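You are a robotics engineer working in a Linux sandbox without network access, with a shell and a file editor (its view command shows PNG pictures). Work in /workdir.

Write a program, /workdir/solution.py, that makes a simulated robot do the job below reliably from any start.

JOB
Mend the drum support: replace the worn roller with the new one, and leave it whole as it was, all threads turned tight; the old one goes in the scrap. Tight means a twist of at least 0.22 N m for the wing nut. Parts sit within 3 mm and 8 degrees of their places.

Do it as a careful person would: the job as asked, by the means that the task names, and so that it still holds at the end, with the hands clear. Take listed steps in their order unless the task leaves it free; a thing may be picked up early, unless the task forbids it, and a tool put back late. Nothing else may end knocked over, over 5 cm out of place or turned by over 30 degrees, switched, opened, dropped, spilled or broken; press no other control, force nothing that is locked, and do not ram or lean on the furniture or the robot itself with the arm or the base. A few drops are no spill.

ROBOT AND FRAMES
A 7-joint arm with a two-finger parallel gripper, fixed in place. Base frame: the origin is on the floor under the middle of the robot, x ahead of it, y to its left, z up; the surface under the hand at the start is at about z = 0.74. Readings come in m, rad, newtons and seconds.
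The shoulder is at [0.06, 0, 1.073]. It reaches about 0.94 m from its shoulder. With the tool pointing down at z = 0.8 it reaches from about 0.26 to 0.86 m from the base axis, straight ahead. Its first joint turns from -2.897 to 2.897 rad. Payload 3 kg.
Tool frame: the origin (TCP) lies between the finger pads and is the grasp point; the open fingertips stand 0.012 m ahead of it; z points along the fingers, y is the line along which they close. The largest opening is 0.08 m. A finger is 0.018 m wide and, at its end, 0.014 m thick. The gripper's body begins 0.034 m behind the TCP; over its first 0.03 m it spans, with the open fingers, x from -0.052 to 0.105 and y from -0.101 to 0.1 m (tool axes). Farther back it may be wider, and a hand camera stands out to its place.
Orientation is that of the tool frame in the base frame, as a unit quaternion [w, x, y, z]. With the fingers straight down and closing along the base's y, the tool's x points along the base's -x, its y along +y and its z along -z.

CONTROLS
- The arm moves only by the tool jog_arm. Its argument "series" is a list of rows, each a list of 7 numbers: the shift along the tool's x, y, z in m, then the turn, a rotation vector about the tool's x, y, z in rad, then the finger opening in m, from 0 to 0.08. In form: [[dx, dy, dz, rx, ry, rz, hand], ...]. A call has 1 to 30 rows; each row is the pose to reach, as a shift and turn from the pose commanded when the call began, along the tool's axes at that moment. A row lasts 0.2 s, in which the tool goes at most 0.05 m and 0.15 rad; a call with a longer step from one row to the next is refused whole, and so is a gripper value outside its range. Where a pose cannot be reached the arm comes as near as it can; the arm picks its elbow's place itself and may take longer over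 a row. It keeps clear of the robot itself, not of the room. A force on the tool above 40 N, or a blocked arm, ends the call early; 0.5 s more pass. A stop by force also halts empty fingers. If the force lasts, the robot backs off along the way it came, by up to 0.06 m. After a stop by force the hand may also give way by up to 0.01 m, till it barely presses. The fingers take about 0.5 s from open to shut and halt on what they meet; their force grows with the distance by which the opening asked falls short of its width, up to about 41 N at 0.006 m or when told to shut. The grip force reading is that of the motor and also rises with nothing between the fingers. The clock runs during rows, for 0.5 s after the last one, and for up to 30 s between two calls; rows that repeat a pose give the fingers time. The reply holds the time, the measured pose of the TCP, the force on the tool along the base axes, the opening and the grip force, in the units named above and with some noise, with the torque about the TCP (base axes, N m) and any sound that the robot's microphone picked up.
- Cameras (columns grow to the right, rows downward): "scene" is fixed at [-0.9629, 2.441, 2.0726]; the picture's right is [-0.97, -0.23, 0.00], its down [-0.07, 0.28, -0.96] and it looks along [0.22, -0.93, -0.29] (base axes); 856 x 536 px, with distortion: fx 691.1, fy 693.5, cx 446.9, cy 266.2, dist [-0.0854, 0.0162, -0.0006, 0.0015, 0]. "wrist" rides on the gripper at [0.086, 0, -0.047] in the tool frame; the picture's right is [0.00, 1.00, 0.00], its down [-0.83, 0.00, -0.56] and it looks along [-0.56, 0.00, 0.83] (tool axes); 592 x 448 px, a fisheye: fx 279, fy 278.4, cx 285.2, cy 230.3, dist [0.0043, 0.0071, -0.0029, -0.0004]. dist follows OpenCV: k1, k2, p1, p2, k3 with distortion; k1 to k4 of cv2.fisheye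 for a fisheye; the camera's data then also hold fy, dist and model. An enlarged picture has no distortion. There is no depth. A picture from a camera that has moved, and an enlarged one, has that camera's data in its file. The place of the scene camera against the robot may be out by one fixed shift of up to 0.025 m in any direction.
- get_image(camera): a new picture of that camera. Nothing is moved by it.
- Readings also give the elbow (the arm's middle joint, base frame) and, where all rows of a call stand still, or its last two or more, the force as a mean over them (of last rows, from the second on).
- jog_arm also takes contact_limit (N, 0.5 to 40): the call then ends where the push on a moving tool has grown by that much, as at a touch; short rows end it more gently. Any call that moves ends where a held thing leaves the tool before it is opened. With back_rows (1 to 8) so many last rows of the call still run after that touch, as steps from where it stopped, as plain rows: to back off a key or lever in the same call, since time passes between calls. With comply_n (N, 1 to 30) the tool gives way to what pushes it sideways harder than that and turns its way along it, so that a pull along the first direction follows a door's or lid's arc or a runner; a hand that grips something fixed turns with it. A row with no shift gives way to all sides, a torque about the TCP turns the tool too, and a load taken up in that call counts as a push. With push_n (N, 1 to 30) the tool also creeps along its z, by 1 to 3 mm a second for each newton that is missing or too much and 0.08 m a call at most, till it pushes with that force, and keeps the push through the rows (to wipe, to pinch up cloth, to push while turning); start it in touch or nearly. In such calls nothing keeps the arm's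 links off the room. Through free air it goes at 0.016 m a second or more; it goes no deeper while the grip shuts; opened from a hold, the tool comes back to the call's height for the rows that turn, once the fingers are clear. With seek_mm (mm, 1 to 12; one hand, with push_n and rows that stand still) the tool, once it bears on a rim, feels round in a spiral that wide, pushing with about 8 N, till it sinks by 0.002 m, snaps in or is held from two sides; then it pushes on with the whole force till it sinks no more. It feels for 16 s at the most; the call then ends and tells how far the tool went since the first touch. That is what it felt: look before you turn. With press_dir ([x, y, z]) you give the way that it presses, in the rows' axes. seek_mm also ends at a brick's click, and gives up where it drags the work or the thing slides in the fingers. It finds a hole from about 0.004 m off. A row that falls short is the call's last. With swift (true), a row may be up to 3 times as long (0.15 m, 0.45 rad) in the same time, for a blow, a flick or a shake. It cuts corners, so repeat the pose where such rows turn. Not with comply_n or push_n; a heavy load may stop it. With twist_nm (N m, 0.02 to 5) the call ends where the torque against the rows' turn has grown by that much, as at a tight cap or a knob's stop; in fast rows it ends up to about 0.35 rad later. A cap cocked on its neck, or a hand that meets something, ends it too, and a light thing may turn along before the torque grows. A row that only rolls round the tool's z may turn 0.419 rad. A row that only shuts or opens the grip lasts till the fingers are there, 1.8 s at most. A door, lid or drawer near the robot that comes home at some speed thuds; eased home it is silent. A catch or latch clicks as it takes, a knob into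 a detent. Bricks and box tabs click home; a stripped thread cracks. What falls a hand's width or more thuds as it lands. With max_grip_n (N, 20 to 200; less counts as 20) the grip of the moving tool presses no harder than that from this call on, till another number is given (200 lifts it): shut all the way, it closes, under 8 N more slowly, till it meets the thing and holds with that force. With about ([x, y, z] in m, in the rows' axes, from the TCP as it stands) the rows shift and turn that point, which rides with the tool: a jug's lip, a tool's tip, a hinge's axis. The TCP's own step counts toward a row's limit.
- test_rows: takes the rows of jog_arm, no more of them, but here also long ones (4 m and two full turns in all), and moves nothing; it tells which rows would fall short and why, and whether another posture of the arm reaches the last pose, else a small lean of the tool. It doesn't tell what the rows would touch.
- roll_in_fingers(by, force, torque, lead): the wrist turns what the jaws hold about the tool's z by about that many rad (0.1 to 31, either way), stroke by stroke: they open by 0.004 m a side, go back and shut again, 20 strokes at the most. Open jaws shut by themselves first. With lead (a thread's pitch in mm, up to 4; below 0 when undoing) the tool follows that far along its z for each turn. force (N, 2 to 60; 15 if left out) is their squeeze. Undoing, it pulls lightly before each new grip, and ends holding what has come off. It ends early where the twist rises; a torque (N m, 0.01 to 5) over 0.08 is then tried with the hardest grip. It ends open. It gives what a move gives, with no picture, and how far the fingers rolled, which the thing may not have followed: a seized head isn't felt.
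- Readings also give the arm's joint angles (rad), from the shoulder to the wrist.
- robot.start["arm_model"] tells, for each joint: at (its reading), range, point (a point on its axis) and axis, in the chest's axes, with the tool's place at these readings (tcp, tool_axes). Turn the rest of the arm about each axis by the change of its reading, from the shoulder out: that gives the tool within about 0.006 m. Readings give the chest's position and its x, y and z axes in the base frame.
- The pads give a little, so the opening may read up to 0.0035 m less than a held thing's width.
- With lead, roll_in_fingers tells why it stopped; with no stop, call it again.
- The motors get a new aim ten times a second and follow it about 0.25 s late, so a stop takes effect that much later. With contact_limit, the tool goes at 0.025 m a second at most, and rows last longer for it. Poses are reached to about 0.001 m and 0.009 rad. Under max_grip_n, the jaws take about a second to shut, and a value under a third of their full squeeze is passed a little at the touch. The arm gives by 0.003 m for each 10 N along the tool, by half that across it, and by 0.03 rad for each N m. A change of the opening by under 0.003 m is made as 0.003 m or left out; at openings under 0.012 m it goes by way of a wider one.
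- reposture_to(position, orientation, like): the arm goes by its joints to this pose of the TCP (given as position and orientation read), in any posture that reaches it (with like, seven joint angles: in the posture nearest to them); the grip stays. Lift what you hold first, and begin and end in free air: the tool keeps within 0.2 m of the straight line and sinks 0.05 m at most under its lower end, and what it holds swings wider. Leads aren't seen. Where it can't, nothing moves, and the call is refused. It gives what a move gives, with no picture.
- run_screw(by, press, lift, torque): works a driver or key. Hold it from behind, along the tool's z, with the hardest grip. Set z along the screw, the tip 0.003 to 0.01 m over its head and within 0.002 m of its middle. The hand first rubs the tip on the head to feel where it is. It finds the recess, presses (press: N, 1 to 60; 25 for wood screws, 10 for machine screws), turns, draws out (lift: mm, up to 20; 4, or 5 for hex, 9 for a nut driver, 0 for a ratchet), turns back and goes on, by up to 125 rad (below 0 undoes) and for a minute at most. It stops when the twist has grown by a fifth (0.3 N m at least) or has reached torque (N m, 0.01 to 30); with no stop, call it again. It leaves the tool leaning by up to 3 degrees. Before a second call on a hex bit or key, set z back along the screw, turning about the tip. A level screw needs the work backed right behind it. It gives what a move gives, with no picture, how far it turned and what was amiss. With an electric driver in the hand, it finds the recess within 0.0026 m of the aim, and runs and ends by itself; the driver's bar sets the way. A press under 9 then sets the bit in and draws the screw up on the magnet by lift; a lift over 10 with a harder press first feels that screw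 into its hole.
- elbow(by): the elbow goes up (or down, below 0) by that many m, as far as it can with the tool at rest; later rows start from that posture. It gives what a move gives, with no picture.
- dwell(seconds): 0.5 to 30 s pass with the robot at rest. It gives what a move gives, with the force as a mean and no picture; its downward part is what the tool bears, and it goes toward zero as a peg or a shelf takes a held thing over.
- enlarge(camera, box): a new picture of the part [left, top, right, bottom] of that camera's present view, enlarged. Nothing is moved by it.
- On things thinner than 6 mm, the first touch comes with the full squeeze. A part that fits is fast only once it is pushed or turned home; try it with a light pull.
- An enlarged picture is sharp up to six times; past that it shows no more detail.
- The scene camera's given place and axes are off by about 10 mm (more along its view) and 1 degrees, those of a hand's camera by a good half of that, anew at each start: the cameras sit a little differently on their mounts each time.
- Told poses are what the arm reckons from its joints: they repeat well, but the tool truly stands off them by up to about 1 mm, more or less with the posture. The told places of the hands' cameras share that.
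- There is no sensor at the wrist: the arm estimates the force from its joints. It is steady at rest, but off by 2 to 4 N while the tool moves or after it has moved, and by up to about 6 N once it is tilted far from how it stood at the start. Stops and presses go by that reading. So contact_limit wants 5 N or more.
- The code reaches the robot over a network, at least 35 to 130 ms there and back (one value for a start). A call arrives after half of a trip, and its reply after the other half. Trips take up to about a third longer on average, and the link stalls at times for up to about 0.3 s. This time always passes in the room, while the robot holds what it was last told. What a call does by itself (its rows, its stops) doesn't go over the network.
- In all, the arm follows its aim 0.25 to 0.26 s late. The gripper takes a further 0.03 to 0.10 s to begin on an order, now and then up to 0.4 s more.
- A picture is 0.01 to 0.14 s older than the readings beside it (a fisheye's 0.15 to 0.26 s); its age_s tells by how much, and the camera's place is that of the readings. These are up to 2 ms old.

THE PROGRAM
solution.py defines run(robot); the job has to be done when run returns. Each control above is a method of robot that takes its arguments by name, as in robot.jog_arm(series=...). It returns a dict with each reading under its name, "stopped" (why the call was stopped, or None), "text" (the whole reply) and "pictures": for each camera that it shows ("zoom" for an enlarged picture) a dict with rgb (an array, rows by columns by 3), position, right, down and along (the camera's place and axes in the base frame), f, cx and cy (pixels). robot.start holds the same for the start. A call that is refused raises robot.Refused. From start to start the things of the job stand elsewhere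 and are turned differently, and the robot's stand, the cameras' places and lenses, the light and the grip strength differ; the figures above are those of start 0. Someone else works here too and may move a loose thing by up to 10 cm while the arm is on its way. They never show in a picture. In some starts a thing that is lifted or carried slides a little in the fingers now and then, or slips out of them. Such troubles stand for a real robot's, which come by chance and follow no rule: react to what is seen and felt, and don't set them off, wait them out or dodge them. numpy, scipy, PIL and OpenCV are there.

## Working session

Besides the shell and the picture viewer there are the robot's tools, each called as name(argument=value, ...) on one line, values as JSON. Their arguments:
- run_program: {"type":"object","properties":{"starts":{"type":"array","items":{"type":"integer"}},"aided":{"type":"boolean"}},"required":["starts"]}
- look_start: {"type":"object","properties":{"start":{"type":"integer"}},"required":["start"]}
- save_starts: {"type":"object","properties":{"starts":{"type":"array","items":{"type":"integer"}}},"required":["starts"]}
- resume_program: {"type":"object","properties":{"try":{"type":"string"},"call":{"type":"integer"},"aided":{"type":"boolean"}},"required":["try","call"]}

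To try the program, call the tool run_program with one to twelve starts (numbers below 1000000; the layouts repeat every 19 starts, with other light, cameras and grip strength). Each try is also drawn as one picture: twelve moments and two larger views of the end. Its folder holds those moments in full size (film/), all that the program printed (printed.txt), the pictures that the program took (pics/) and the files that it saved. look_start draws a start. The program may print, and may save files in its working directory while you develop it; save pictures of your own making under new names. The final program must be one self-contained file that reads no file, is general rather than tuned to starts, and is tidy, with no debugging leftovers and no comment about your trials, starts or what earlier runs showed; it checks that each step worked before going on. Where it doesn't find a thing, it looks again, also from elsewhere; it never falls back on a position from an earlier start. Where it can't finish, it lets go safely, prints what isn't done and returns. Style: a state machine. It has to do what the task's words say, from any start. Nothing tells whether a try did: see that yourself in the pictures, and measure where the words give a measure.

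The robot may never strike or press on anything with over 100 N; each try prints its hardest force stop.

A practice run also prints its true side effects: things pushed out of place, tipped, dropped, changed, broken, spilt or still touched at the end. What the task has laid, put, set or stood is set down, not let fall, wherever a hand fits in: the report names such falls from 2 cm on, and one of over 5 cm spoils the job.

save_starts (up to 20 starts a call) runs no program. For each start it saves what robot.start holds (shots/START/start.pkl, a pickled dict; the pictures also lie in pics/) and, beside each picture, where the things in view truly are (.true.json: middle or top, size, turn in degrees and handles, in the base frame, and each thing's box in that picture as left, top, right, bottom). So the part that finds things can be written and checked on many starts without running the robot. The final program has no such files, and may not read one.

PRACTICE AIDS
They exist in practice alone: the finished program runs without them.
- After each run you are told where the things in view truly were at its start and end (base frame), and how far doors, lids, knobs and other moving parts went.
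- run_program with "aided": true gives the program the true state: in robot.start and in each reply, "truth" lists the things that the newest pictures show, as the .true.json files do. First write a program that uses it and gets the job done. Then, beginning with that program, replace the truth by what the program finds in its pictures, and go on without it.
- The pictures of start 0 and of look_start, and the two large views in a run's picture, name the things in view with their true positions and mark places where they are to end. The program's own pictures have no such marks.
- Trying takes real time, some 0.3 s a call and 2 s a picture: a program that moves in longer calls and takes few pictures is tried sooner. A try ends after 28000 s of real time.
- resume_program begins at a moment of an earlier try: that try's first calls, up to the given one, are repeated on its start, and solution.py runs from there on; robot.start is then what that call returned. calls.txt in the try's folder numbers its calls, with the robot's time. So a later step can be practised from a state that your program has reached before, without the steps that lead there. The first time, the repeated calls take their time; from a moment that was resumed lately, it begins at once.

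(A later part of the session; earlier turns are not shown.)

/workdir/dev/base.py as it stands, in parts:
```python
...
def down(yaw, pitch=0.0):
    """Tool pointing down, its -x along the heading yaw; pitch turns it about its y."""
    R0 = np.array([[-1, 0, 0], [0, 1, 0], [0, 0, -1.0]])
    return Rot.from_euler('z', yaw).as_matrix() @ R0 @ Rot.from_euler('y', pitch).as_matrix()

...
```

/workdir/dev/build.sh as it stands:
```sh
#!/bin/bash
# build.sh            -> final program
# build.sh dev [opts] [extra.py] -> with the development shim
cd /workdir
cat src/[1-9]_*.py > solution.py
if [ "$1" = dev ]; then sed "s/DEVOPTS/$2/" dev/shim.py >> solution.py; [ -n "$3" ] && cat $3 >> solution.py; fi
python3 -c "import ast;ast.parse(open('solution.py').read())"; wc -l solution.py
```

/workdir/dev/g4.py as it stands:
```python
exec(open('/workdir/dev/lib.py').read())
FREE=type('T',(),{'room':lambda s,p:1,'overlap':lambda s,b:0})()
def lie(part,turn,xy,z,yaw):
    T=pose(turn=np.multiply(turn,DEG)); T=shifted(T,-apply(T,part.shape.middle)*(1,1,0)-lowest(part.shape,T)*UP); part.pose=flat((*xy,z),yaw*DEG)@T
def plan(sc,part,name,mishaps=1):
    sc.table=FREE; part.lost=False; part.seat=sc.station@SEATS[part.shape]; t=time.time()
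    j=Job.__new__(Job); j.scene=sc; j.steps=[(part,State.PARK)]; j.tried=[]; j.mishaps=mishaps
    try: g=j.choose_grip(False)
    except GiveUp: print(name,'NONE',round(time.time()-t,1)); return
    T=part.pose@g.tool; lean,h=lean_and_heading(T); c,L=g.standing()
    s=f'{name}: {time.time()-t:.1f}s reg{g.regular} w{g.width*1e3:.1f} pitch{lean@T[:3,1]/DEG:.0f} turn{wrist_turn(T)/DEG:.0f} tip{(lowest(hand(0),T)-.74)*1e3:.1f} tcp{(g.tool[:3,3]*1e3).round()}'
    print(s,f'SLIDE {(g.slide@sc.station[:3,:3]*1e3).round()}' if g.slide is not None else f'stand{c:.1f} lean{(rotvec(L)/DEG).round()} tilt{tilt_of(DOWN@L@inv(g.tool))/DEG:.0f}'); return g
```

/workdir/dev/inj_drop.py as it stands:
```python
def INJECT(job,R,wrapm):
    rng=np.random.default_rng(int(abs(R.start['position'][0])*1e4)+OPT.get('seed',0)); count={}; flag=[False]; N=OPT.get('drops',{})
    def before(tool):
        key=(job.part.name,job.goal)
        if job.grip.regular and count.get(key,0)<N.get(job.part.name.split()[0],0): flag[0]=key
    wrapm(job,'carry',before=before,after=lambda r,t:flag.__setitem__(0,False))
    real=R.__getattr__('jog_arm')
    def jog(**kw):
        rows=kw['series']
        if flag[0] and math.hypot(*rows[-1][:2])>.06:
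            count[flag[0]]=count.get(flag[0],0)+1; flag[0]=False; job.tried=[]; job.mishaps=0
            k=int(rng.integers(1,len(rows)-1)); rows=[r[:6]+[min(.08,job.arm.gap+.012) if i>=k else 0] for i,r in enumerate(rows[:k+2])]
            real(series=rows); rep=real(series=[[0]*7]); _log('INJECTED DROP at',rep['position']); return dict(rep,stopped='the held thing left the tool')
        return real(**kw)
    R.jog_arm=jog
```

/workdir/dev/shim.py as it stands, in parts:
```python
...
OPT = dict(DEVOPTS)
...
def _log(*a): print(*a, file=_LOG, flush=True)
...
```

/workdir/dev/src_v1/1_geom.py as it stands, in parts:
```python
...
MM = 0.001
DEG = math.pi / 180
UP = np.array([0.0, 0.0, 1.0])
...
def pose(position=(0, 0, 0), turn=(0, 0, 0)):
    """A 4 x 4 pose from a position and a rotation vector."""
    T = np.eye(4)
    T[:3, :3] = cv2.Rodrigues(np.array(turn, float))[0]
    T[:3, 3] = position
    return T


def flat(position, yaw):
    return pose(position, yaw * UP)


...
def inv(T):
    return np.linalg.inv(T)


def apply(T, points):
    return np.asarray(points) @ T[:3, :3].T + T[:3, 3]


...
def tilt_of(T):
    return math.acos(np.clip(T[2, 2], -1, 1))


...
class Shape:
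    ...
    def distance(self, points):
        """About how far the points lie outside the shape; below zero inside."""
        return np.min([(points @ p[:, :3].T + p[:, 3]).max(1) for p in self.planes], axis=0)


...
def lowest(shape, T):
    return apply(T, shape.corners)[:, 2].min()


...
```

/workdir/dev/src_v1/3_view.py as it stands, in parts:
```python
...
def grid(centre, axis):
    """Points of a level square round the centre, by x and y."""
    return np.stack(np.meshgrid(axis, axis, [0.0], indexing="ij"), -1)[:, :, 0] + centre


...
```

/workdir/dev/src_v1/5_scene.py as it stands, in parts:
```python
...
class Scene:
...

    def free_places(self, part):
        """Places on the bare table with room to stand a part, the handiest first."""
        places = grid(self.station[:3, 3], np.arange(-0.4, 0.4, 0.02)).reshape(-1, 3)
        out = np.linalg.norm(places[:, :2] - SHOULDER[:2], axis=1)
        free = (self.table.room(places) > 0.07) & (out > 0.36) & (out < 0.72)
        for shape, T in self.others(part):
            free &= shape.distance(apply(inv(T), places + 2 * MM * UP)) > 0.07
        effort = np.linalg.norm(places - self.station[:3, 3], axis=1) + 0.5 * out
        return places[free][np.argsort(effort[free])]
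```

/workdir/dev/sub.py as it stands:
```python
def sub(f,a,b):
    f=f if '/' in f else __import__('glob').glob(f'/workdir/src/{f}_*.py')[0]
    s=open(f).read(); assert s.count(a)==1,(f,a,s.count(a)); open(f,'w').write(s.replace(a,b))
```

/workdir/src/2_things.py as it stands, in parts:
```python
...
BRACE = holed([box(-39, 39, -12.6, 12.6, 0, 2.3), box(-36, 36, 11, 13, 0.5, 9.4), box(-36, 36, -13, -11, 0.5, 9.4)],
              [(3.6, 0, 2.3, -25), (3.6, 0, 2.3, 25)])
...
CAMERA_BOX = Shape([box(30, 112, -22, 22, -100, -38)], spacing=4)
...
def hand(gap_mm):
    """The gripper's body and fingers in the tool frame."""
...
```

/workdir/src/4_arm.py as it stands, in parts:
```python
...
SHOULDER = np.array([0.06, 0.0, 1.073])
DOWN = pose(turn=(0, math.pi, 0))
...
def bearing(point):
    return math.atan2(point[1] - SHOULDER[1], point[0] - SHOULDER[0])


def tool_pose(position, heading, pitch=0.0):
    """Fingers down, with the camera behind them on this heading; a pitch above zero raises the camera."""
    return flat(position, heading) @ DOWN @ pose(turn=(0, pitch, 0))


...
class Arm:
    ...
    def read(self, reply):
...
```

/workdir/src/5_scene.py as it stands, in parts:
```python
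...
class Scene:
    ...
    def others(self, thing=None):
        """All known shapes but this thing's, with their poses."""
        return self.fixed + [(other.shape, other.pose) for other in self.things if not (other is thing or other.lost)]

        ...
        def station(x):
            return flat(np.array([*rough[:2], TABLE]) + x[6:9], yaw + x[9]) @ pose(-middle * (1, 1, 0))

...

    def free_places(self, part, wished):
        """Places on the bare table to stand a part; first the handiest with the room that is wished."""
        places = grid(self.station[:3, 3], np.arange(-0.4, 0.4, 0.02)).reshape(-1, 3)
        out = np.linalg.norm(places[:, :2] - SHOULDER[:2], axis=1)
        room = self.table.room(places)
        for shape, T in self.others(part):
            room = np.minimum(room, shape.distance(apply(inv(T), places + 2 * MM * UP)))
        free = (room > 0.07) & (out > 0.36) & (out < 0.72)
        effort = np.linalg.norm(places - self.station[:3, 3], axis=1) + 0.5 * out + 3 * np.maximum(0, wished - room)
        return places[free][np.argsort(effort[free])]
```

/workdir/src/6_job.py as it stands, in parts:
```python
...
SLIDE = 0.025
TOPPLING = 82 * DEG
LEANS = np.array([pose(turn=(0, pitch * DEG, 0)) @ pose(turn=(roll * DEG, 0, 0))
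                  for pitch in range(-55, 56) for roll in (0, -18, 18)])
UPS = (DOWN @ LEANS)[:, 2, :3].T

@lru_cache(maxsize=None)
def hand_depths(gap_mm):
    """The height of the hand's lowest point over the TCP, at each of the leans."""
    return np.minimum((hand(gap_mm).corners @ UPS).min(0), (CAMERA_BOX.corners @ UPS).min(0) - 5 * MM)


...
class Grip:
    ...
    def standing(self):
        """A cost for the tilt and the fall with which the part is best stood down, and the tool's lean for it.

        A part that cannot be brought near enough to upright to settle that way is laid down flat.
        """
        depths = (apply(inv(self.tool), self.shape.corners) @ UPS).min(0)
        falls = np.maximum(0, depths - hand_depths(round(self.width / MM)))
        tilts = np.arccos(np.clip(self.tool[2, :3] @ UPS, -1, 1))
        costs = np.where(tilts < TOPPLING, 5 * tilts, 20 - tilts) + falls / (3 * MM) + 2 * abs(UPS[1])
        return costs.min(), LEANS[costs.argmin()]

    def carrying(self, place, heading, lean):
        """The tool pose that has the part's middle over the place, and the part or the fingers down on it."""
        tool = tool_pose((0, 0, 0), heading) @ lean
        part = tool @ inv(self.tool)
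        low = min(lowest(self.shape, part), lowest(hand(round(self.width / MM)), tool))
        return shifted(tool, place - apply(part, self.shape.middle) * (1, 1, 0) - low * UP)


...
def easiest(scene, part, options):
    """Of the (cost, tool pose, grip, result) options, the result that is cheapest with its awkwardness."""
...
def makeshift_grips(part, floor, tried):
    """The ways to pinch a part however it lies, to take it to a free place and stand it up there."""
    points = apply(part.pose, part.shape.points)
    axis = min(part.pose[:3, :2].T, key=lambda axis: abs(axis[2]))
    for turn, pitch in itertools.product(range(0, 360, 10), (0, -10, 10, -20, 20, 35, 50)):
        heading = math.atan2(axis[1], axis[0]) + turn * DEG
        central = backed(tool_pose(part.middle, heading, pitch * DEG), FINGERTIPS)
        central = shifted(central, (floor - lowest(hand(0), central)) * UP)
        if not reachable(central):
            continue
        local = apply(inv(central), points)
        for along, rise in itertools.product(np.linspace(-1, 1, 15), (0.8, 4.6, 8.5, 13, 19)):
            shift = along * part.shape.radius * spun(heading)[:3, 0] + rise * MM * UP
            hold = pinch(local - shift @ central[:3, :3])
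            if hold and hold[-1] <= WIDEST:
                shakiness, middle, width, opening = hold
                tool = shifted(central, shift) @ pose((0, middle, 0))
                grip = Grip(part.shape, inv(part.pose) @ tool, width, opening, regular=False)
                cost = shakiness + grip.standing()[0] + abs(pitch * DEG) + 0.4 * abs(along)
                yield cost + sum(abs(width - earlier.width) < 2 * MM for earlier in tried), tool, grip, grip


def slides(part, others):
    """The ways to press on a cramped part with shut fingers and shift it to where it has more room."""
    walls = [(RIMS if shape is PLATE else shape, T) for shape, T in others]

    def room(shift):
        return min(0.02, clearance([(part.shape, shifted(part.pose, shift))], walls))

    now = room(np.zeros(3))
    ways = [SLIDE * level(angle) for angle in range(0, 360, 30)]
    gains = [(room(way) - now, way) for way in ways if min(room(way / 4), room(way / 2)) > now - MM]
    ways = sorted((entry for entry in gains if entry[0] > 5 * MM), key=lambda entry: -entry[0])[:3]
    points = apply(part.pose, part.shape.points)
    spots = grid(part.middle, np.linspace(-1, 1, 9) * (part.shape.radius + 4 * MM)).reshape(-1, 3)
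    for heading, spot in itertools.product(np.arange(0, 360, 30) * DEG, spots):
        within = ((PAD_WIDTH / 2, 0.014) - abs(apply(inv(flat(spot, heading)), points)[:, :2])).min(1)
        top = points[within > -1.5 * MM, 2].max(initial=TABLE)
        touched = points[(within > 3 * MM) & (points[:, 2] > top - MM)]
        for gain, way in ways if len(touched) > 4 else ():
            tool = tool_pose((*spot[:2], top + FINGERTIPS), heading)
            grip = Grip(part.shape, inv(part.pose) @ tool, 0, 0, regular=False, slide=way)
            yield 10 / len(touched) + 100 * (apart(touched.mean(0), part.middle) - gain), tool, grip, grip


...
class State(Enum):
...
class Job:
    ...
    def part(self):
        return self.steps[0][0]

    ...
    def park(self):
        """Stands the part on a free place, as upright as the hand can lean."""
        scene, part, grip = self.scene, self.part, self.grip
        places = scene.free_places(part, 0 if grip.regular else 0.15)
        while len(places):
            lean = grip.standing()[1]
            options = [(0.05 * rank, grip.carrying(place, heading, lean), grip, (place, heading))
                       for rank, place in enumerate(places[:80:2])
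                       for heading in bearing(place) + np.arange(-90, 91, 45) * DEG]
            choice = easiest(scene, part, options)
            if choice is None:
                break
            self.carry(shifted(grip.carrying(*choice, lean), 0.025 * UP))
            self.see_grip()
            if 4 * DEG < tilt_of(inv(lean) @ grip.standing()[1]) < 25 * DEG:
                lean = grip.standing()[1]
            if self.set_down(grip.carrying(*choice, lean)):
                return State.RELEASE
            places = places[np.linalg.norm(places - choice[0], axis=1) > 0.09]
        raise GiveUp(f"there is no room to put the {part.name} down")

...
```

```bash
cd /workdir && cat dev/inj_drop.py > dev/inj_flip.py && cat >> dev/inj_flip.py <<'E'
    chk=job.check; flips=[OPT.get('flip',0)]; sg=job.see_grip; fake=[False]
    def check():
        fake[0]=False; n=len(job.steps); part=job.part; goal=job.goal; steps=list(job.steps); s=chk()
        if part is job.scene.brace and goal is State.PARK and s is State.NEXT_STEP and flips[0]>0:
            flips[0]-=1; job.steps=steps; job.tried=[]; job.mishaps=0; m=BRACE.middle
            part.pose=part.pose@pose(m,(math.pi,0,0))@pose(-m); _log('INJECTED FLIP at [0, 0, 0]'); fake[0]=True; return State.PICK
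        return s
    job.check=check; job.see_grip=lambda:None if fake[0] else sg()
    ma=job.scene.matches; job.scene.matches=lambda *a,**k:[] if fake[0] else ma(*a,**k)
    if OPT.get('until'):
        ns=job.next_step; job.next_step=lambda:State.FINISH if len(job.steps)<=OPT['until'] else ns()
E
dev/build.sh dev "save=1,seed=3,flip=1,until=6,drops=dict(clip=2)" dev/inj_flip.py
```

```text
1850 solution.py
```

run_program(starts=[63,65,67,71,75,76,77,78], aided=true)

```text
start 63: the program ran to its end; ended at 336 s after 242 calls; force stops 0; side effects: none; picture: runs/030_start63/film.png
truly, at the start (base frame, m): roller middle [0.66, 0.13, 0.764], turned -90.0 degrees; shaft brace middle [0.685, 0.13, 0.795], turned -90.0 degrees; roller middle [0.494, -0.161, 0.752], turned -90.0 degrees; shaft brace middle [0.685, -0.03, 0.795], turned -90.0 degrees; triangle clip middle [0.663, 0.13, 0.78], turned -90.0 degrees; wing nut middle [0.66, 0.13, 0.805], turned -90.0 degrees; triangle clip middle [0.663, -0.03, 0.78], turned -90.0 degrees; wing nut middle [0.66, -0.03, 0.805], turned -90.0 degrees; worn roller middle [0.66, -0.03, 0.764], turned -90.0 degrees; scrap top [0.66, 0.33, 0.744], turned -90.0 degrees
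truly, at the end (base frame, m): roller middle [0.66, 0.13, 0.764], turned -90.0 degrees; shaft brace middle [0.685, 0.13, 0.795], turned -90.0 degrees; roller middle [0.494, -0.161, 0.752], turned -90.0 degrees; shaft brace middle [0.48, 0.11, 0.745], turned -75.0 degrees; triangle clip middle [0.663, 0.13, 0.78], turned -90.0 degrees; wing nut middle [0.66, 0.13, 0.805], turned -90.0 degrees; triangle clip middle [0.608, -0.172, 0.744], turned -77.0 degrees; wing nut middle [0.518, -0.03, 0.752], turned -9.0 degrees; worn roller middle [0.66, -0.03, 0.764], turned -90.0 degrees; scrap top [0.66, 0.33, 0.744], turned -90.0 degrees
clip: it has slipped out of the fingers
The new roller is fitted and made fast; the worn one is in the scrap tray.
calls 242 pics 39 t 335.1

start 65: the program ran to its end; ended at 353 s after 255 calls; force stops 0; side effects: none; picture: runs/030_start65/film.png
truly, at the start (base frame, m): roller middle [0.516, 0.559, 0.764], turned -45.0 degrees; shaft brace middle [0.534, 0.576, 0.795], turned -45.0 degrees; roller middle [0.539, 0.311, 0.752], turned 24.0 degrees; shaft brace middle [0.647, 0.463, 0.795], turned -45.0 degrees; triangle clip middle [0.518, 0.561, 0.78], turned -45.0 degrees; wing nut middle [0.516, 0.559, 0.805], turned -45.0 degrees; triangle clip middle [0.631, 0.447, 0.78], turned -45.0 degrees; wing nut middle [0.629, 0.446, 0.805], turned -45.0 degrees; worn roller middle [0.629, 0.446, 0.764], turned -45.0 degrees; scrap top [0.375, 0.7, 0.744], turned -45.0 degrees; scrap tray middle [0.375, 0.7, 0.754], turned -45.0 degrees
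truly, at the end (base frame, m): roller middle [0.516, 0.559, 0.764], turned -45.0 degrees; shaft brace middle [0.534, 0.576, 0.795], turned -45.0 degrees; roller middle [0.539, 0.311, 0.752], turned 24.0 degrees; shaft brace middle [0.71, 0.206, 0.745], turned -72.0 degrees; triangle clip middle [0.518, 0.561, 0.78], turned -45.0 degrees; wing nut middle [0.516, 0.559, 0.805], turned -45.0 degrees; triangle clip middle [0.538, 0.358, 0.744], turned -79.0 degrees; wing nut middle [0.491, 0.407, 0.752], turned 40.0 degrees; worn roller middle [0.629, 0.446, 0.764], turned -45.0 degrees; scrap top [0.375, 0.7, 0.744], turned -45.0 degrees
clip: it has slipped out of the fingers
The new roller is fitted and made fast; the worn one is in the scrap tray.
calls 255 pics 42 t 352.4

start 67: the program ran to its end; ended at 376 s after 254 calls; force stops 0; side effects: none; picture: runs/030_start67/film.png
truly, at the start (base frame, m): roller middle [0.66, -0.02, 0.764], turned -90.0 degrees; shaft brace middle [0.685, -0.02, 0.795], turned -90.0 degrees; roller middle [0.467, -0.205, 0.752], turned 132.0 degrees; shaft brace middle [0.685, -0.18, 0.795], turned -90.0 degrees; triangle clip middle [0.663, -0.02, 0.78], turned -90.0 degrees; wing nut middle [0.66, -0.02, 0.805], turned -90.0 degrees; triangle clip middle [0.663, -0.18, 0.78], turned -90.0 degrees; wing nut middle [0.66, -0.18, 0.805], turned -90.0 degrees; worn roller middle [0.66, -0.18, 0.764], turned -90.0 degrees; scrap top [0.66, 0.18, 0.744], turned -90.0 degrees; scrap tray middle [0.66, 0.18, 0.754], turned -90.0 degrees
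truly, at the end (base frame, m): roller middle [0.66, -0.02, 0.764], turned -90.0 degrees; shaft brace middle [0.685, -0.02, 0.795], turned -90.0 degrees; roller middle [0.467, -0.205, 0.752], turned 132.0 degrees; shaft brace middle [0.559, -0.4, 0.745], turned -128.0 degrees; triangle clip middle [0.663, -0.02, 0.78], turned -90.0 degrees; wing nut middle [0.66, -0.02, 0.805], turned -90.0 degrees; triangle clip middle [0.534, -0.08, 0.744], turned -68.0 degrees; wing nut middle [0.52, -0.12, 0.752], turned -17.0 degrees; worn roller middle [0.66, -0.18, 0.764], turned -90.0 degrees; scrap top [0.66, 0.18, 0.744], turned -90.0 degrees; scrap tray middle [0.66, 0.18, 0.754], turned -90.0 degrees
clip: it has slipped out of the fingers
The new roller is fitted and made fast; the worn one is in the scrap tray.
calls 254 pics 42 t 375.3

start 71: the program ran to its end; ended at 372 s after 259 calls; force stops 0; side effects: none; picture: runs/030_start71/film.png
truly, at the start (base frame, m): roller middle [0.516, 0.559, 0.764], turned -45.0 degrees; shaft brace middle [0.534, 0.576, 0.795], turned -45.0 degrees; roller middle [0.374, 0.444, 0.752], turned -37.0 degrees; shaft brace middle [0.647, 0.463, 0.795], turned -45.0 degrees; triangle clip middle [0.518, 0.561, 0.78], turned -45.0 degrees; wing nut middle [0.516, 0.559, 0.805], turned -45.0 degrees; triangle clip middle [0.631, 0.447, 0.78], turned -45.0 degrees; wing nut middle [0.629, 0.446, 0.805], turned -45.0 degrees; worn roller middle [0.629, 0.446, 0.764], turned -45.0 degrees; scrap top [0.375, 0.7, 0.744], turned -45.0 degrees
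truly, at the end (base frame, m): roller middle [0.516, 0.559, 0.764], turned -45.0 degrees; shaft brace middle [0.534, 0.576, 0.795], turned -45.0 degrees; roller middle [0.374, 0.444, 0.752], turned -37.0 degrees; shaft brace middle [0.59, 0.206, 0.745], turned -69.0 degrees; triangle clip middle [0.518, 0.561, 0.78], turned -45.0 degrees; wing nut middle [0.516, 0.559, 0.805], turned -45.0 degrees; triangle clip middle [0.613, 0.37, 0.744], turned 74.0 degrees; wing nut middle [0.529, 0.367, 0.752], turned 31.0 degrees; worn roller middle [0.629, 0.446, 0.764], turned -45.0 degrees; scrap top [0.375, 0.7, 0.744], turned -45.0 degrees; leaflet middle [0.755, 0.646, 0.873], turned -44.0 degrees
clip: it has slipped out of the fingers
The new roller is fitted and made fast; the worn one is in the scrap tray.
calls 259 pics 43 t 371.0

start 75: the program ran to its end; ended at 363 s after 249 calls; force stops 0; side effects: none; picture: runs/030_start75/film.png
truly, at the start (base frame, m): roller middle [0.516, 0.559, 0.764], turned -45.0 degrees; shaft brace middle [0.534, 0.576, 0.795], turned -45.0 degrees; roller middle [0.506, 0.33, 0.752], turned 20.0 degrees; shaft brace middle [0.647, 0.463, 0.795], turned -45.0 degrees; triangle clip middle [0.518, 0.56, 0.78], turned -45.0 degrees; wing nut middle [0.516, 0.559, 0.805], turned -45.0 degrees; triangle clip middle [0.631, 0.447, 0.78], turned -45.0 degrees; wing nut middle [0.629, 0.445, 0.805], turned -45.0 degrees; worn roller middle [0.629, 0.445, 0.764], turned -45.0 degrees; scrap top [0.375, 0.7, 0.744], turned -45.0 degrees
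truly, at the end (base frame, m): roller middle [0.516, 0.559, 0.764], turned -45.0 degrees; shaft brace middle [0.534, 0.576, 0.795], turned -45.0 degrees; roller middle [0.506, 0.33, 0.752], turned 20.0 degrees; shaft brace middle [0.61, 0.205, 0.745], turned -70.0 degrees; triangle clip middle [0.518, 0.56, 0.78], turned -45.0 degrees; wing nut middle [0.516, 0.559, 0.805], turned -45.0 degrees; triangle clip middle [0.508, 0.437, 0.744], turned 156.0 degrees; wing nut middle [0.47, 0.427, 0.752], turned 39.0 degrees; worn roller middle [0.629, 0.445, 0.764], turned -45.0 degrees; scrap top [0.375, 0.7, 0.744], turned -45.0 degrees
clip: it has slipped out of the fingers
The new roller is fitted and made fast; the worn one is in the scrap tray.
calls 249 pics 42 t 362.5

start 76: the program ran to its end; ended at 495 s after 322 calls; force stops 0; side effects: none; picture: runs/030_start76/film.png
truly, at the start (base frame, m): roller middle [0.66, 0.08, 0.764], turned -90.0 degrees; shaft brace middle [0.685, 0.08, 0.795], turned -90.0 degrees; roller middle [0.525, -0.098, 0.752], turned -125.0 degrees; shaft brace middle [0.685, -0.08, 0.795], turned -90.0 degrees; triangle clip middle [0.663, 0.08, 0.78], turned -90.0 degrees; wing nut middle [0.66, 0.08, 0.805], turned -90.0 degrees; triangle clip middle [0.663, -0.08, 0.78], turned -90.0 degrees; wing nut middle [0.66, -0.08, 0.805], turned -90.0 degrees; worn roller middle [0.66, -0.08, 0.764], turned -90.0 degrees; scrap top [0.66, 0.28, 0.744], turned -90.0 degrees
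truly, at the end (base frame, m): roller middle [0.66, 0.08, 0.764], turned -90.0 degrees; shaft brace middle [0.685, 0.08, 0.795], turned -90.0 degrees; roller middle [0.525, -0.098, 0.752], turned -125.0 degrees; shaft brace middle [0.56, -0.299, 0.745], turned -121.0 degrees; triangle clip middle [0.663, 0.08, 0.78], turned -90.0 degrees; wing nut middle [0.66, 0.08, 0.805], turned -90.0 degrees; triangle clip middle [0.56, -0.06, 0.744], turned -81.0 degrees; wing nut middle [0.484, 0.068, 0.752], turned -62.0 degrees; worn roller middle [0.66, -0.08, 0.764], turned -90.0 degrees; scrap top [0.66, 0.28, 0.744], turned -90.0 degrees
wing nut: it has slipped out of the fingers
wing nut: it has slipped out of the fingers
clip: it has slipped out of the fingers
The new roller is fitted and made fast; the worn one is in the scrap tray.
calls 322 pics 60 t 494.5

start 77: the program ran to its end; ended at 277 s after 196 calls; force stops 0; side effects: none; picture: runs/030_start77/film.png
truly, at the start (base frame, m): roller middle [0.66, 0.03, 0.764], turned -90.0 degrees; shaft brace middle [0.685, 0.03, 0.795], turned -90.0 degrees; roller middle [0.651, -0.339, 0.752], turned -74.0 degrees; shaft brace middle [0.685, -0.13, 0.795], turned -90.0 degrees; triangle clip middle [0.663, 0.03, 0.78], turned -90.0 degrees; wing nut middle [0.66, 0.03, 0.805], turned -90.0 degrees; triangle clip middle [0.663, -0.13, 0.78], turned -90.0 degrees; wing nut middle [0.66, -0.13, 0.805], turned -90.0 degrees; worn roller middle [0.66, -0.13, 0.764], turned -90.0 degrees; scrap top [0.66, 0.23, 0.744], turned -90.0 degrees
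truly, at the end (base frame, m): roller middle [0.66, 0.03, 0.764], turned -90.0 degrees; shaft brace middle [0.685, 0.03, 0.795], turned -90.0 degrees; roller middle [0.651, -0.339, 0.752], turned -74.0 degrees; shaft brace middle [0.519, -0.19, 0.745], turned -113.0 degrees; triangle clip middle [0.663, 0.03, 0.78], turned -90.0 degrees; wing nut middle [0.66, 0.03, 0.805], turned -90.0 degrees; triangle clip middle [0.663, -0.13, 0.78], turned -90.0 degrees; wing nut middle [0.521, -0.109, 0.752], turned -26.0 degrees; worn roller middle [0.66, -0.13, 0.764], turned -90.0 degrees; scrap top [0.66, 0.23, 0.744], turned -90.0 degrees
Stopped, as there is no room to put the brace down. Not done: taking off the brace; taking off the clip; scrapping the worn roller; fitting the new roller; fitting the clip; fitting the brace; fitting the wing nut.
calls 196 pics 29 t 276.8

start 78: the program ran to its end; ended at 507 s after 325 calls; force stops 0; side effects: none; picture: runs/030_start78/film.png
truly, at the start (base frame, m): roller middle [0.61, 0.13, 0.764], turned -90.0 degrees; shaft brace middle [0.635, 0.13, 0.795], turned -90.0 degrees; roller middle [0.713, -0.167, 0.752], turned -21.0 degrees; shaft brace middle [0.635, -0.03, 0.795], turned -90.0 degrees; triangle clip middle [0.613, 0.13, 0.78], turned -90.0 degrees; wing nut middle [0.61, 0.13, 0.805], turned -90.0 degrees; triangle clip middle [0.613, -0.03, 0.78], turned -90.0 degrees; wing nut middle [0.61, -0.03, 0.805], turned -90.0 degrees; worn roller middle [0.61, -0.03, 0.764], turned -90.0 degrees; scrap top [0.61, 0.33, 0.744], turned -90.0 degrees; scrap tray middle [0.61, 0.33, 0.754], turned -90.0 degrees
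truly, at the end (base frame, m): roller middle [0.61, 0.13, 0.764], turned -90.0 degrees; shaft brace middle [0.635, 0.13, 0.795], turned -90.0 degrees; roller middle [0.713, -0.167, 0.752], turned -21.0 degrees; shaft brace middle [0.43, 0.11, 0.745], turned -73.0 degrees; triangle clip middle [0.613, 0.13, 0.78], turned -90.0 degrees; wing nut middle [0.61, 0.13, 0.805], turned -90.0 degrees; triangle clip middle [0.429, -0.17, 0.744], turned 67.0 degrees; wing nut middle [0.471, -0.031, 0.752], turned -3.0 degrees; worn roller middle [0.61, -0.03, 0.764], turned -106.0 degrees; scrap top [0.61, 0.33, 0.744], turned -90.0 degrees
clip: it has slipped out of the fingers
clip: the fingers have not closed on it properly
The new roller is fitted and made fast; the worn one is in the scrap tray.
calls 325 pics 58 t 507.2
```

```bash
cd /workdir && for s in 63 65 67 71 75 76 77 78; do echo == $s; python3 dev/sum.py 030_start$s | cut -c1-150 | grep -v '^$' | head -24; done; grep -c slide_ runs/030_*/trace.txt; tail -12 runs/030_start77/trace.txt | cut -c1-200
```

```text
== 63
DROP brace call 181 z0] | 0.026 False p 0 l 180 gap 0.0254
  0.88 [0.4802 0.1103 0.7454] y15 t0.5/0 e0.4
DROP clip call 225 z0.8296]
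  0.91 [0.6084 -0.1712 0.7441] y12 t0.8/0 e0.8
== 65
DROP brace call 181 z0] | 0.026 False p 0 l 180 gap 0.0254
  0.89 [0.7102 0.2056 0.7455] y18 t0.3/0 e0.5
DROP clip call 229 z0.8299]
  0.9 [0.5421 0.3615 0.7438] y71 t0.8/180 e4.1 after 1 max 0.0
== 67
DROP brace call 181 z0] | 0.026 False p 0 l -180 gap 0.0255
  0.93 [0.5596 -0.3999 0.7444] y142 t0.2/0 e0.6
DROP clip call 229 z0.8281]
  0.87 [0.5309 -0.0833 0.7437] y-98 t0.4/0 e3.3 after 1 max 0.0
== 71
DROP brace call 182 z0] | 0.026 False p 0 l -180 gap 0.0255
  0.87 [0.5897 0.2055 0.7451] y-159 t0.3/0 e0.5
DROP clip call 233 z0.8281]
  0.89 [0.608 0.3685 0.7441] y-136 t0.9/180 e5.0 after 1 max 0.0
== 75
DROP brace call 176 z0] | 0.026 False p 0 l -180 gap 0.0255
  0.91 [0.6094 0.2051 0.745] y-160 t0.5/0 e0.6
DROP clip call 224 z0.8286]
  0.88 [0.5079 0.437 0.7438] y66 t0.9/180 e0.2 after 1 max 0.0
== 76
 it has slipped out of the fingers @141
  0.67 [0.6314 0.0009 0.7495] y92 t93.9/94 e0.9 after 1 max 0.42 | 0.0127 False p 10 l -160 gap 0.0122
 it has slipped out of the fingers @177
  0.66 [0.567 0.0199 0.7457] y-146 t94.9/94 e0.3 after 1 max 0.0 | 0.0105 False p -10 l 86 gap 0.0089
  0.85 [0.4848 0.0681 0.7513] y28 t0.4/0 e0.8
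DROP brace call 250 z0] | 0.026 False p 0 l -180 gap 0.0255
  0.77 [0.5604 -0.2991 0.7443] y149 t0.6/0 e0.7
DROP clip call 297 z0.8294]
  0.85 [0.5601 -0.0608 0.7434] y-171 t1.4/180 e0.8 after 1 max 0.0
== 77
DROP brace call 178 z0] | 0.026 False p 50 l -130 gap 0.0252
== 78
DROP brace call 179 z0] | 0.026 False p 0 l -180 gap 0.0255
  0.8 [0.4303 0.1095 0.7447] y-163 t0.3/0 e0.5
DROP clip call 226 z0.8292]
  0.69 [0.5954 -0.0633 0.7557] y160 t90.6/90 e4.6 after 1 max 0.36
 the fingers have not closed on it properly @255
  0.72 [0.5846 -0.0596 0.7548] y-16 t90.7/90 e1.2 | 0 False p 0 l 93 gap 0.0
  0.77 [0.5911 -0.0775 0.7477] y22 t1.2/118 e12.3 after 1 max 0.0 | 0.0368 False p -10 l -10 gap 0.0355
  0.91 [0.4268 -0.1668 0.7439] y97 t0.9/180 e3.2
runs/030_start63/trace.txt:0
runs/030_start65/trace.txt:0
runs/030_start67/trace.txt:0
runs/030_start71/trace.txt:0
runs/030_start75/trace.txt:0
runs/030_start76/trace.txt:0
runs/030_start77/trace.txt:0
runs/030_start78/trace.txt:1
      pic 28 call 185
  confirm 0.86 brace [ 0.5193 -0.1903  0.7448] yaw-23 tilt0.2 e[-0.7 -0.3 -0.2] dyaw-0.0 ttilt0
      q [0.85, 0.86]
INJECTED FLIP at [0, 0, 0]
pick_brace call 185 t253.5 p[ 0.5219 -0.1834  0.8496] gap0.0364 push-2.1
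      pic 29 call 188
      #190 t266.0 {'contact_limit': 6} p[0.5276, -0.1943, 0.7587] F[0.2, 2.7, -0.6] T0.19 gap0.0332  [] 
  held 0.026 False pitch 50 level -130 gap 0.0252
lift_brace call 191 t266.9 p[ 0.5276 -0.1942  0.7587] gap0.0252 push1.2
park_brace call 192 t268.9 p[ 0.5267 -0.1939  0.7786] gap0.0252 push-1.4
      #193 t272.6 {'contact_limit': 6} p[0.5271, -0.1937, 0.7587] F[-2.0, 0.5, -1.1] T-0.01 gap0.0252 stopped in row 15: the force on the tool changed b [] 
      #194 t273.8 {'contact_limit': 6} p[0.5271, -0.1937, 0.7587] F[-2.3, 0.5, -0.5] T-0.04 gap0.0252 stopped in row 3: the force on the tool changed by [] 
```

```bash
cd /workdir && cat > /tmp/e.py <<'E'
exec(open('/workdir/dev/sub.py').read())
sub('5','''    def free_places(self, part, wished):
        """Places on the bare table to stand a part; first the handiest with the room that is wished."""
        places = grid(self.station[:3, 3], np.arange(-0.4, 0.4, 0.02)).reshape(-1, 3)
        out = np.linalg.norm(places[:, :2] - SHOULDER[:2], axis=1)
        room = self.table.room(places)
        for shape, T in self.others(part):
            room = np.minimum(room, shape.distance(apply(inv(T), places + 2 * MM * UP)))
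        free = (room > 0.07) & (out > 0.36) & (out < 0.72)
        effort = np.linalg.norm(places - self.station[:3, 3], axis=1) + 0.5 * out + 3 * np.maximum(0, wished - room)
        return places[free][np.argsort(effort[free])]''','''    def free_places(self, part):
        """Places on the bare table with room to stand a part, the handiest first."""
        places = grid(self.station[:3, 3], np.arange(-0.4, 0.4, 0.02)).reshape(-1, 3)
        out = np.linalg.norm(places[:, :2] - SHOULDER[:2], axis=1)
        free = (self.table.room(places) > 0.07) & (out > 0.36) & (out < 0.72)
        for shape, T in self.others(part):
            free &= shape.distance(apply(inv(T), places + 2 * MM * UP)) > 0.07
        effort = np.linalg.norm(places - self.station[:3, 3], axis=1) + 0.5 * out
        return places[free][np.argsort(effort[free])]''')
sub('6','''@lru_cache(maxsize=None)
def hand_depths(gap_mm):
    """The height of the hand's lowest point over the TCP, at each of the leans."""
    return np.minimum((hand(gap_mm).corners @ UPS).min(0), (CAMERA_BOX.corners @ UPS).min(0) - 5 * MM)
''','''def hand_depth(gap, ups):
    """How low the hand, or its camera with some margin, reaches along these upward directions of the tool frame."""
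    return np.minimum((hand(round(gap / MM)).corners @ ups).min(0), (CAMERA_BOX.corners @ ups).min(0) - 5 * MM)
''')
sub('6','hand_depths(round(self.width / MM)))','hand_depth(self.width, UPS))')
sub('6','''and the part or the fingers down on it."""''','''and the part or the hand down on it."""''')
sub('6','lowest(hand(round(self.width / MM)), tool))','hand_depth(self.width, tool[2, :3]))')
sub('6','''        """Stands the part on a free place, as upright as the hand can lean."""
        scene, part, grip = self.scene, self.part, self.grip
        places = scene.free_places(part, 0 if grip.regular else 0.15)
        while len(places):
            lean = grip.standing()[1]
            options = [(0.05 * rank, grip.carrying(place, heading, lean), grip, (place, heading))
                       for rank, place in enumerate(places[:80:2])
                       for heading in bearing(place) + np.arange(-90, 91, 45) * DEG]
            choice = easiest(scene, part, options)
            if choice is None:
                break
''','''        """Stands the part on a free place, as upright as the hand can lean."""
        scene, part, grip = self.scene, self.part, self.grip
        places = scene.free_places(part)
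        while len(places):
            lean = grip.standing()[1]
            choice = easiest(scene, part, parkings(grip, lean, places[:80:2]))
            if choice is None:
                places = places[80:]
                continue
''')
sub('6','''

def slides(part, others):''','''

def parkings(grip, lean, places):
    """The places and headings for standing a held part down.

    One that stays overturned has to lie so that the hand can next lean steeply to its far end.
    """
    overturned = tilt_of(DOWN @ lean @ inv(grip.tool)) > TOPPLING
    for (rank, place), turn in itertools.product(enumerate(places), range(-90, 91, 45)):
        heading = bearing(place) + turn * DEG
        if overturned:
            tool = tool_pose(apply(flat(place, heading), (grip.shape.radius, 0, 0.016)), heading, STEEPEST_GRIP * DEG)
        else:
            tool = grip.carrying(place, heading, lean)
        yield 0.05 * rank, tool, grip, (place, heading)


def slides(part, others):''')
sub('6','(0, -10, 10, -20, 20, 35, 50)','(0, -10, 10, -20, 20, 35, STEEPEST_GRIP)')
sub('6','TOPPLING = 82 * DEG\n','TOPPLING = 82 * DEG\nSTEEPEST_GRIP = 50  # degrees\n')
sub('/workdir/dev/inj_flip.py','''            flips[0]-=1; job.steps''','''            job.steps''')
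sub('/workdir/dev/inj_flip.py','''s=chk()
''','''s=chk()
        if part is job.scene.brace and tilt_of(part.pose)>2.6 and flips[0]>0: flips[0]=0; job.tried=[]; _log('INJECTED UPSIDE at [0, 0, 0]')
''')
E
python3 /tmp/e.py; python3 /tmp/t.py | tail -13; dev/build.sh dev "save=1,seed=5,flip=1,until=6,drops=dict(clip=1)" dev/inj_flip.py
```

```text
63b m2 k1: 2.6s regFalse w31.8 pitch-0 turn-59 tip8.0 tcp[-2. -2. 17.] stand0.0 lean[0. 0. 0.] tilt0
brace 180 (0.655, 0.07) 0: 2.1s regFalse w26.0 pitch-20 turn-7 tip8.0 tcp[-28.   0. -10.] stand16.9 lean[  0. -20.   0.] tilt180
brace 180 (0.508, 0.043) 0: 0.6s regFalse w26.0 pitch50 turn-5 tip4.6 tcp[ 21.   0. -10.] stand9.4 lean[  0. -49.   0.] tilt81
brace 180 (0.455, 0.043) 0: 0.5s regFalse w26.0 pitch50 turn-6 tip0.8 tcp[39.  0. -6.] stand6.6 lean[  0. -54.   0.] tilt76
brace 180 (0.455, 0.043) 45: 0.5s regFalse w26.0 pitch50 turn36 tip0.8 tcp[39.  0. -6.] stand6.6 lean[  0. -54.   0.] tilt76
brace 180 (0.455, 0.043) 90: 0.6s regFalse w26.0 pitch50 turn78 tip0.8 tcp[39.  0. -6.] stand6.6 lean[  0. -54.   0.] tilt76
brace 90 (0.5, 0.043) 20: 1.0s regFalse w9.4 pitch0 turn14 tip8.5 tcp[0. 7. 5.] stand6.9 lean[18.  0.  0.] tilt72
nut (0, 94, 0) (0.5, 0.04) 0: 1.1s regFalse w35.6 pitch35 turn-5 tip0.8 tcp[-10.   0.  21.] stand2.6 lean[  0. -29.   0.] tilt30
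nut (0, 94, 0) (0.5, 0.04) 70: 0.7s regFalse w36.6 pitch-20 turn-106 tip0.8 tcp[-9.  0. 18.] stand1.9 lean[ 0. 55.  0.] tilt21
nut (133, 0, 0) (0.5, 0.04) 0: 1.2s regFalse w14.0 pitch-20 turn85 tip19.0 tcp[0. 8. 1.] stand5.1 lean[ 0. 55.  0.] tilt58
nut (54, 0, 0) (0.5, 0.04) 30: 0.9s regFalse w13.1 pitch0 turn115 tip4.6 tcp[ 0.  1. 16.] stand0.0 lean[ 0. 54.  0.] tilt0
nut (0, 94, 0) (0.64, 0.01) 0: 5.1s regFalse w14.0 pitch20 turn179 tip4.2 tcp[-8.  0. -8.] stand7.2 lean[ 0. 55.  0.] tilt59
roller: 1.6s regFalse w58.2 pitch-20 turn115 tip13.0 tcp[ 0. -2. 16.] stand1.3 lean[ 0. 55.  0.] tilt15
1863 solution.py
```

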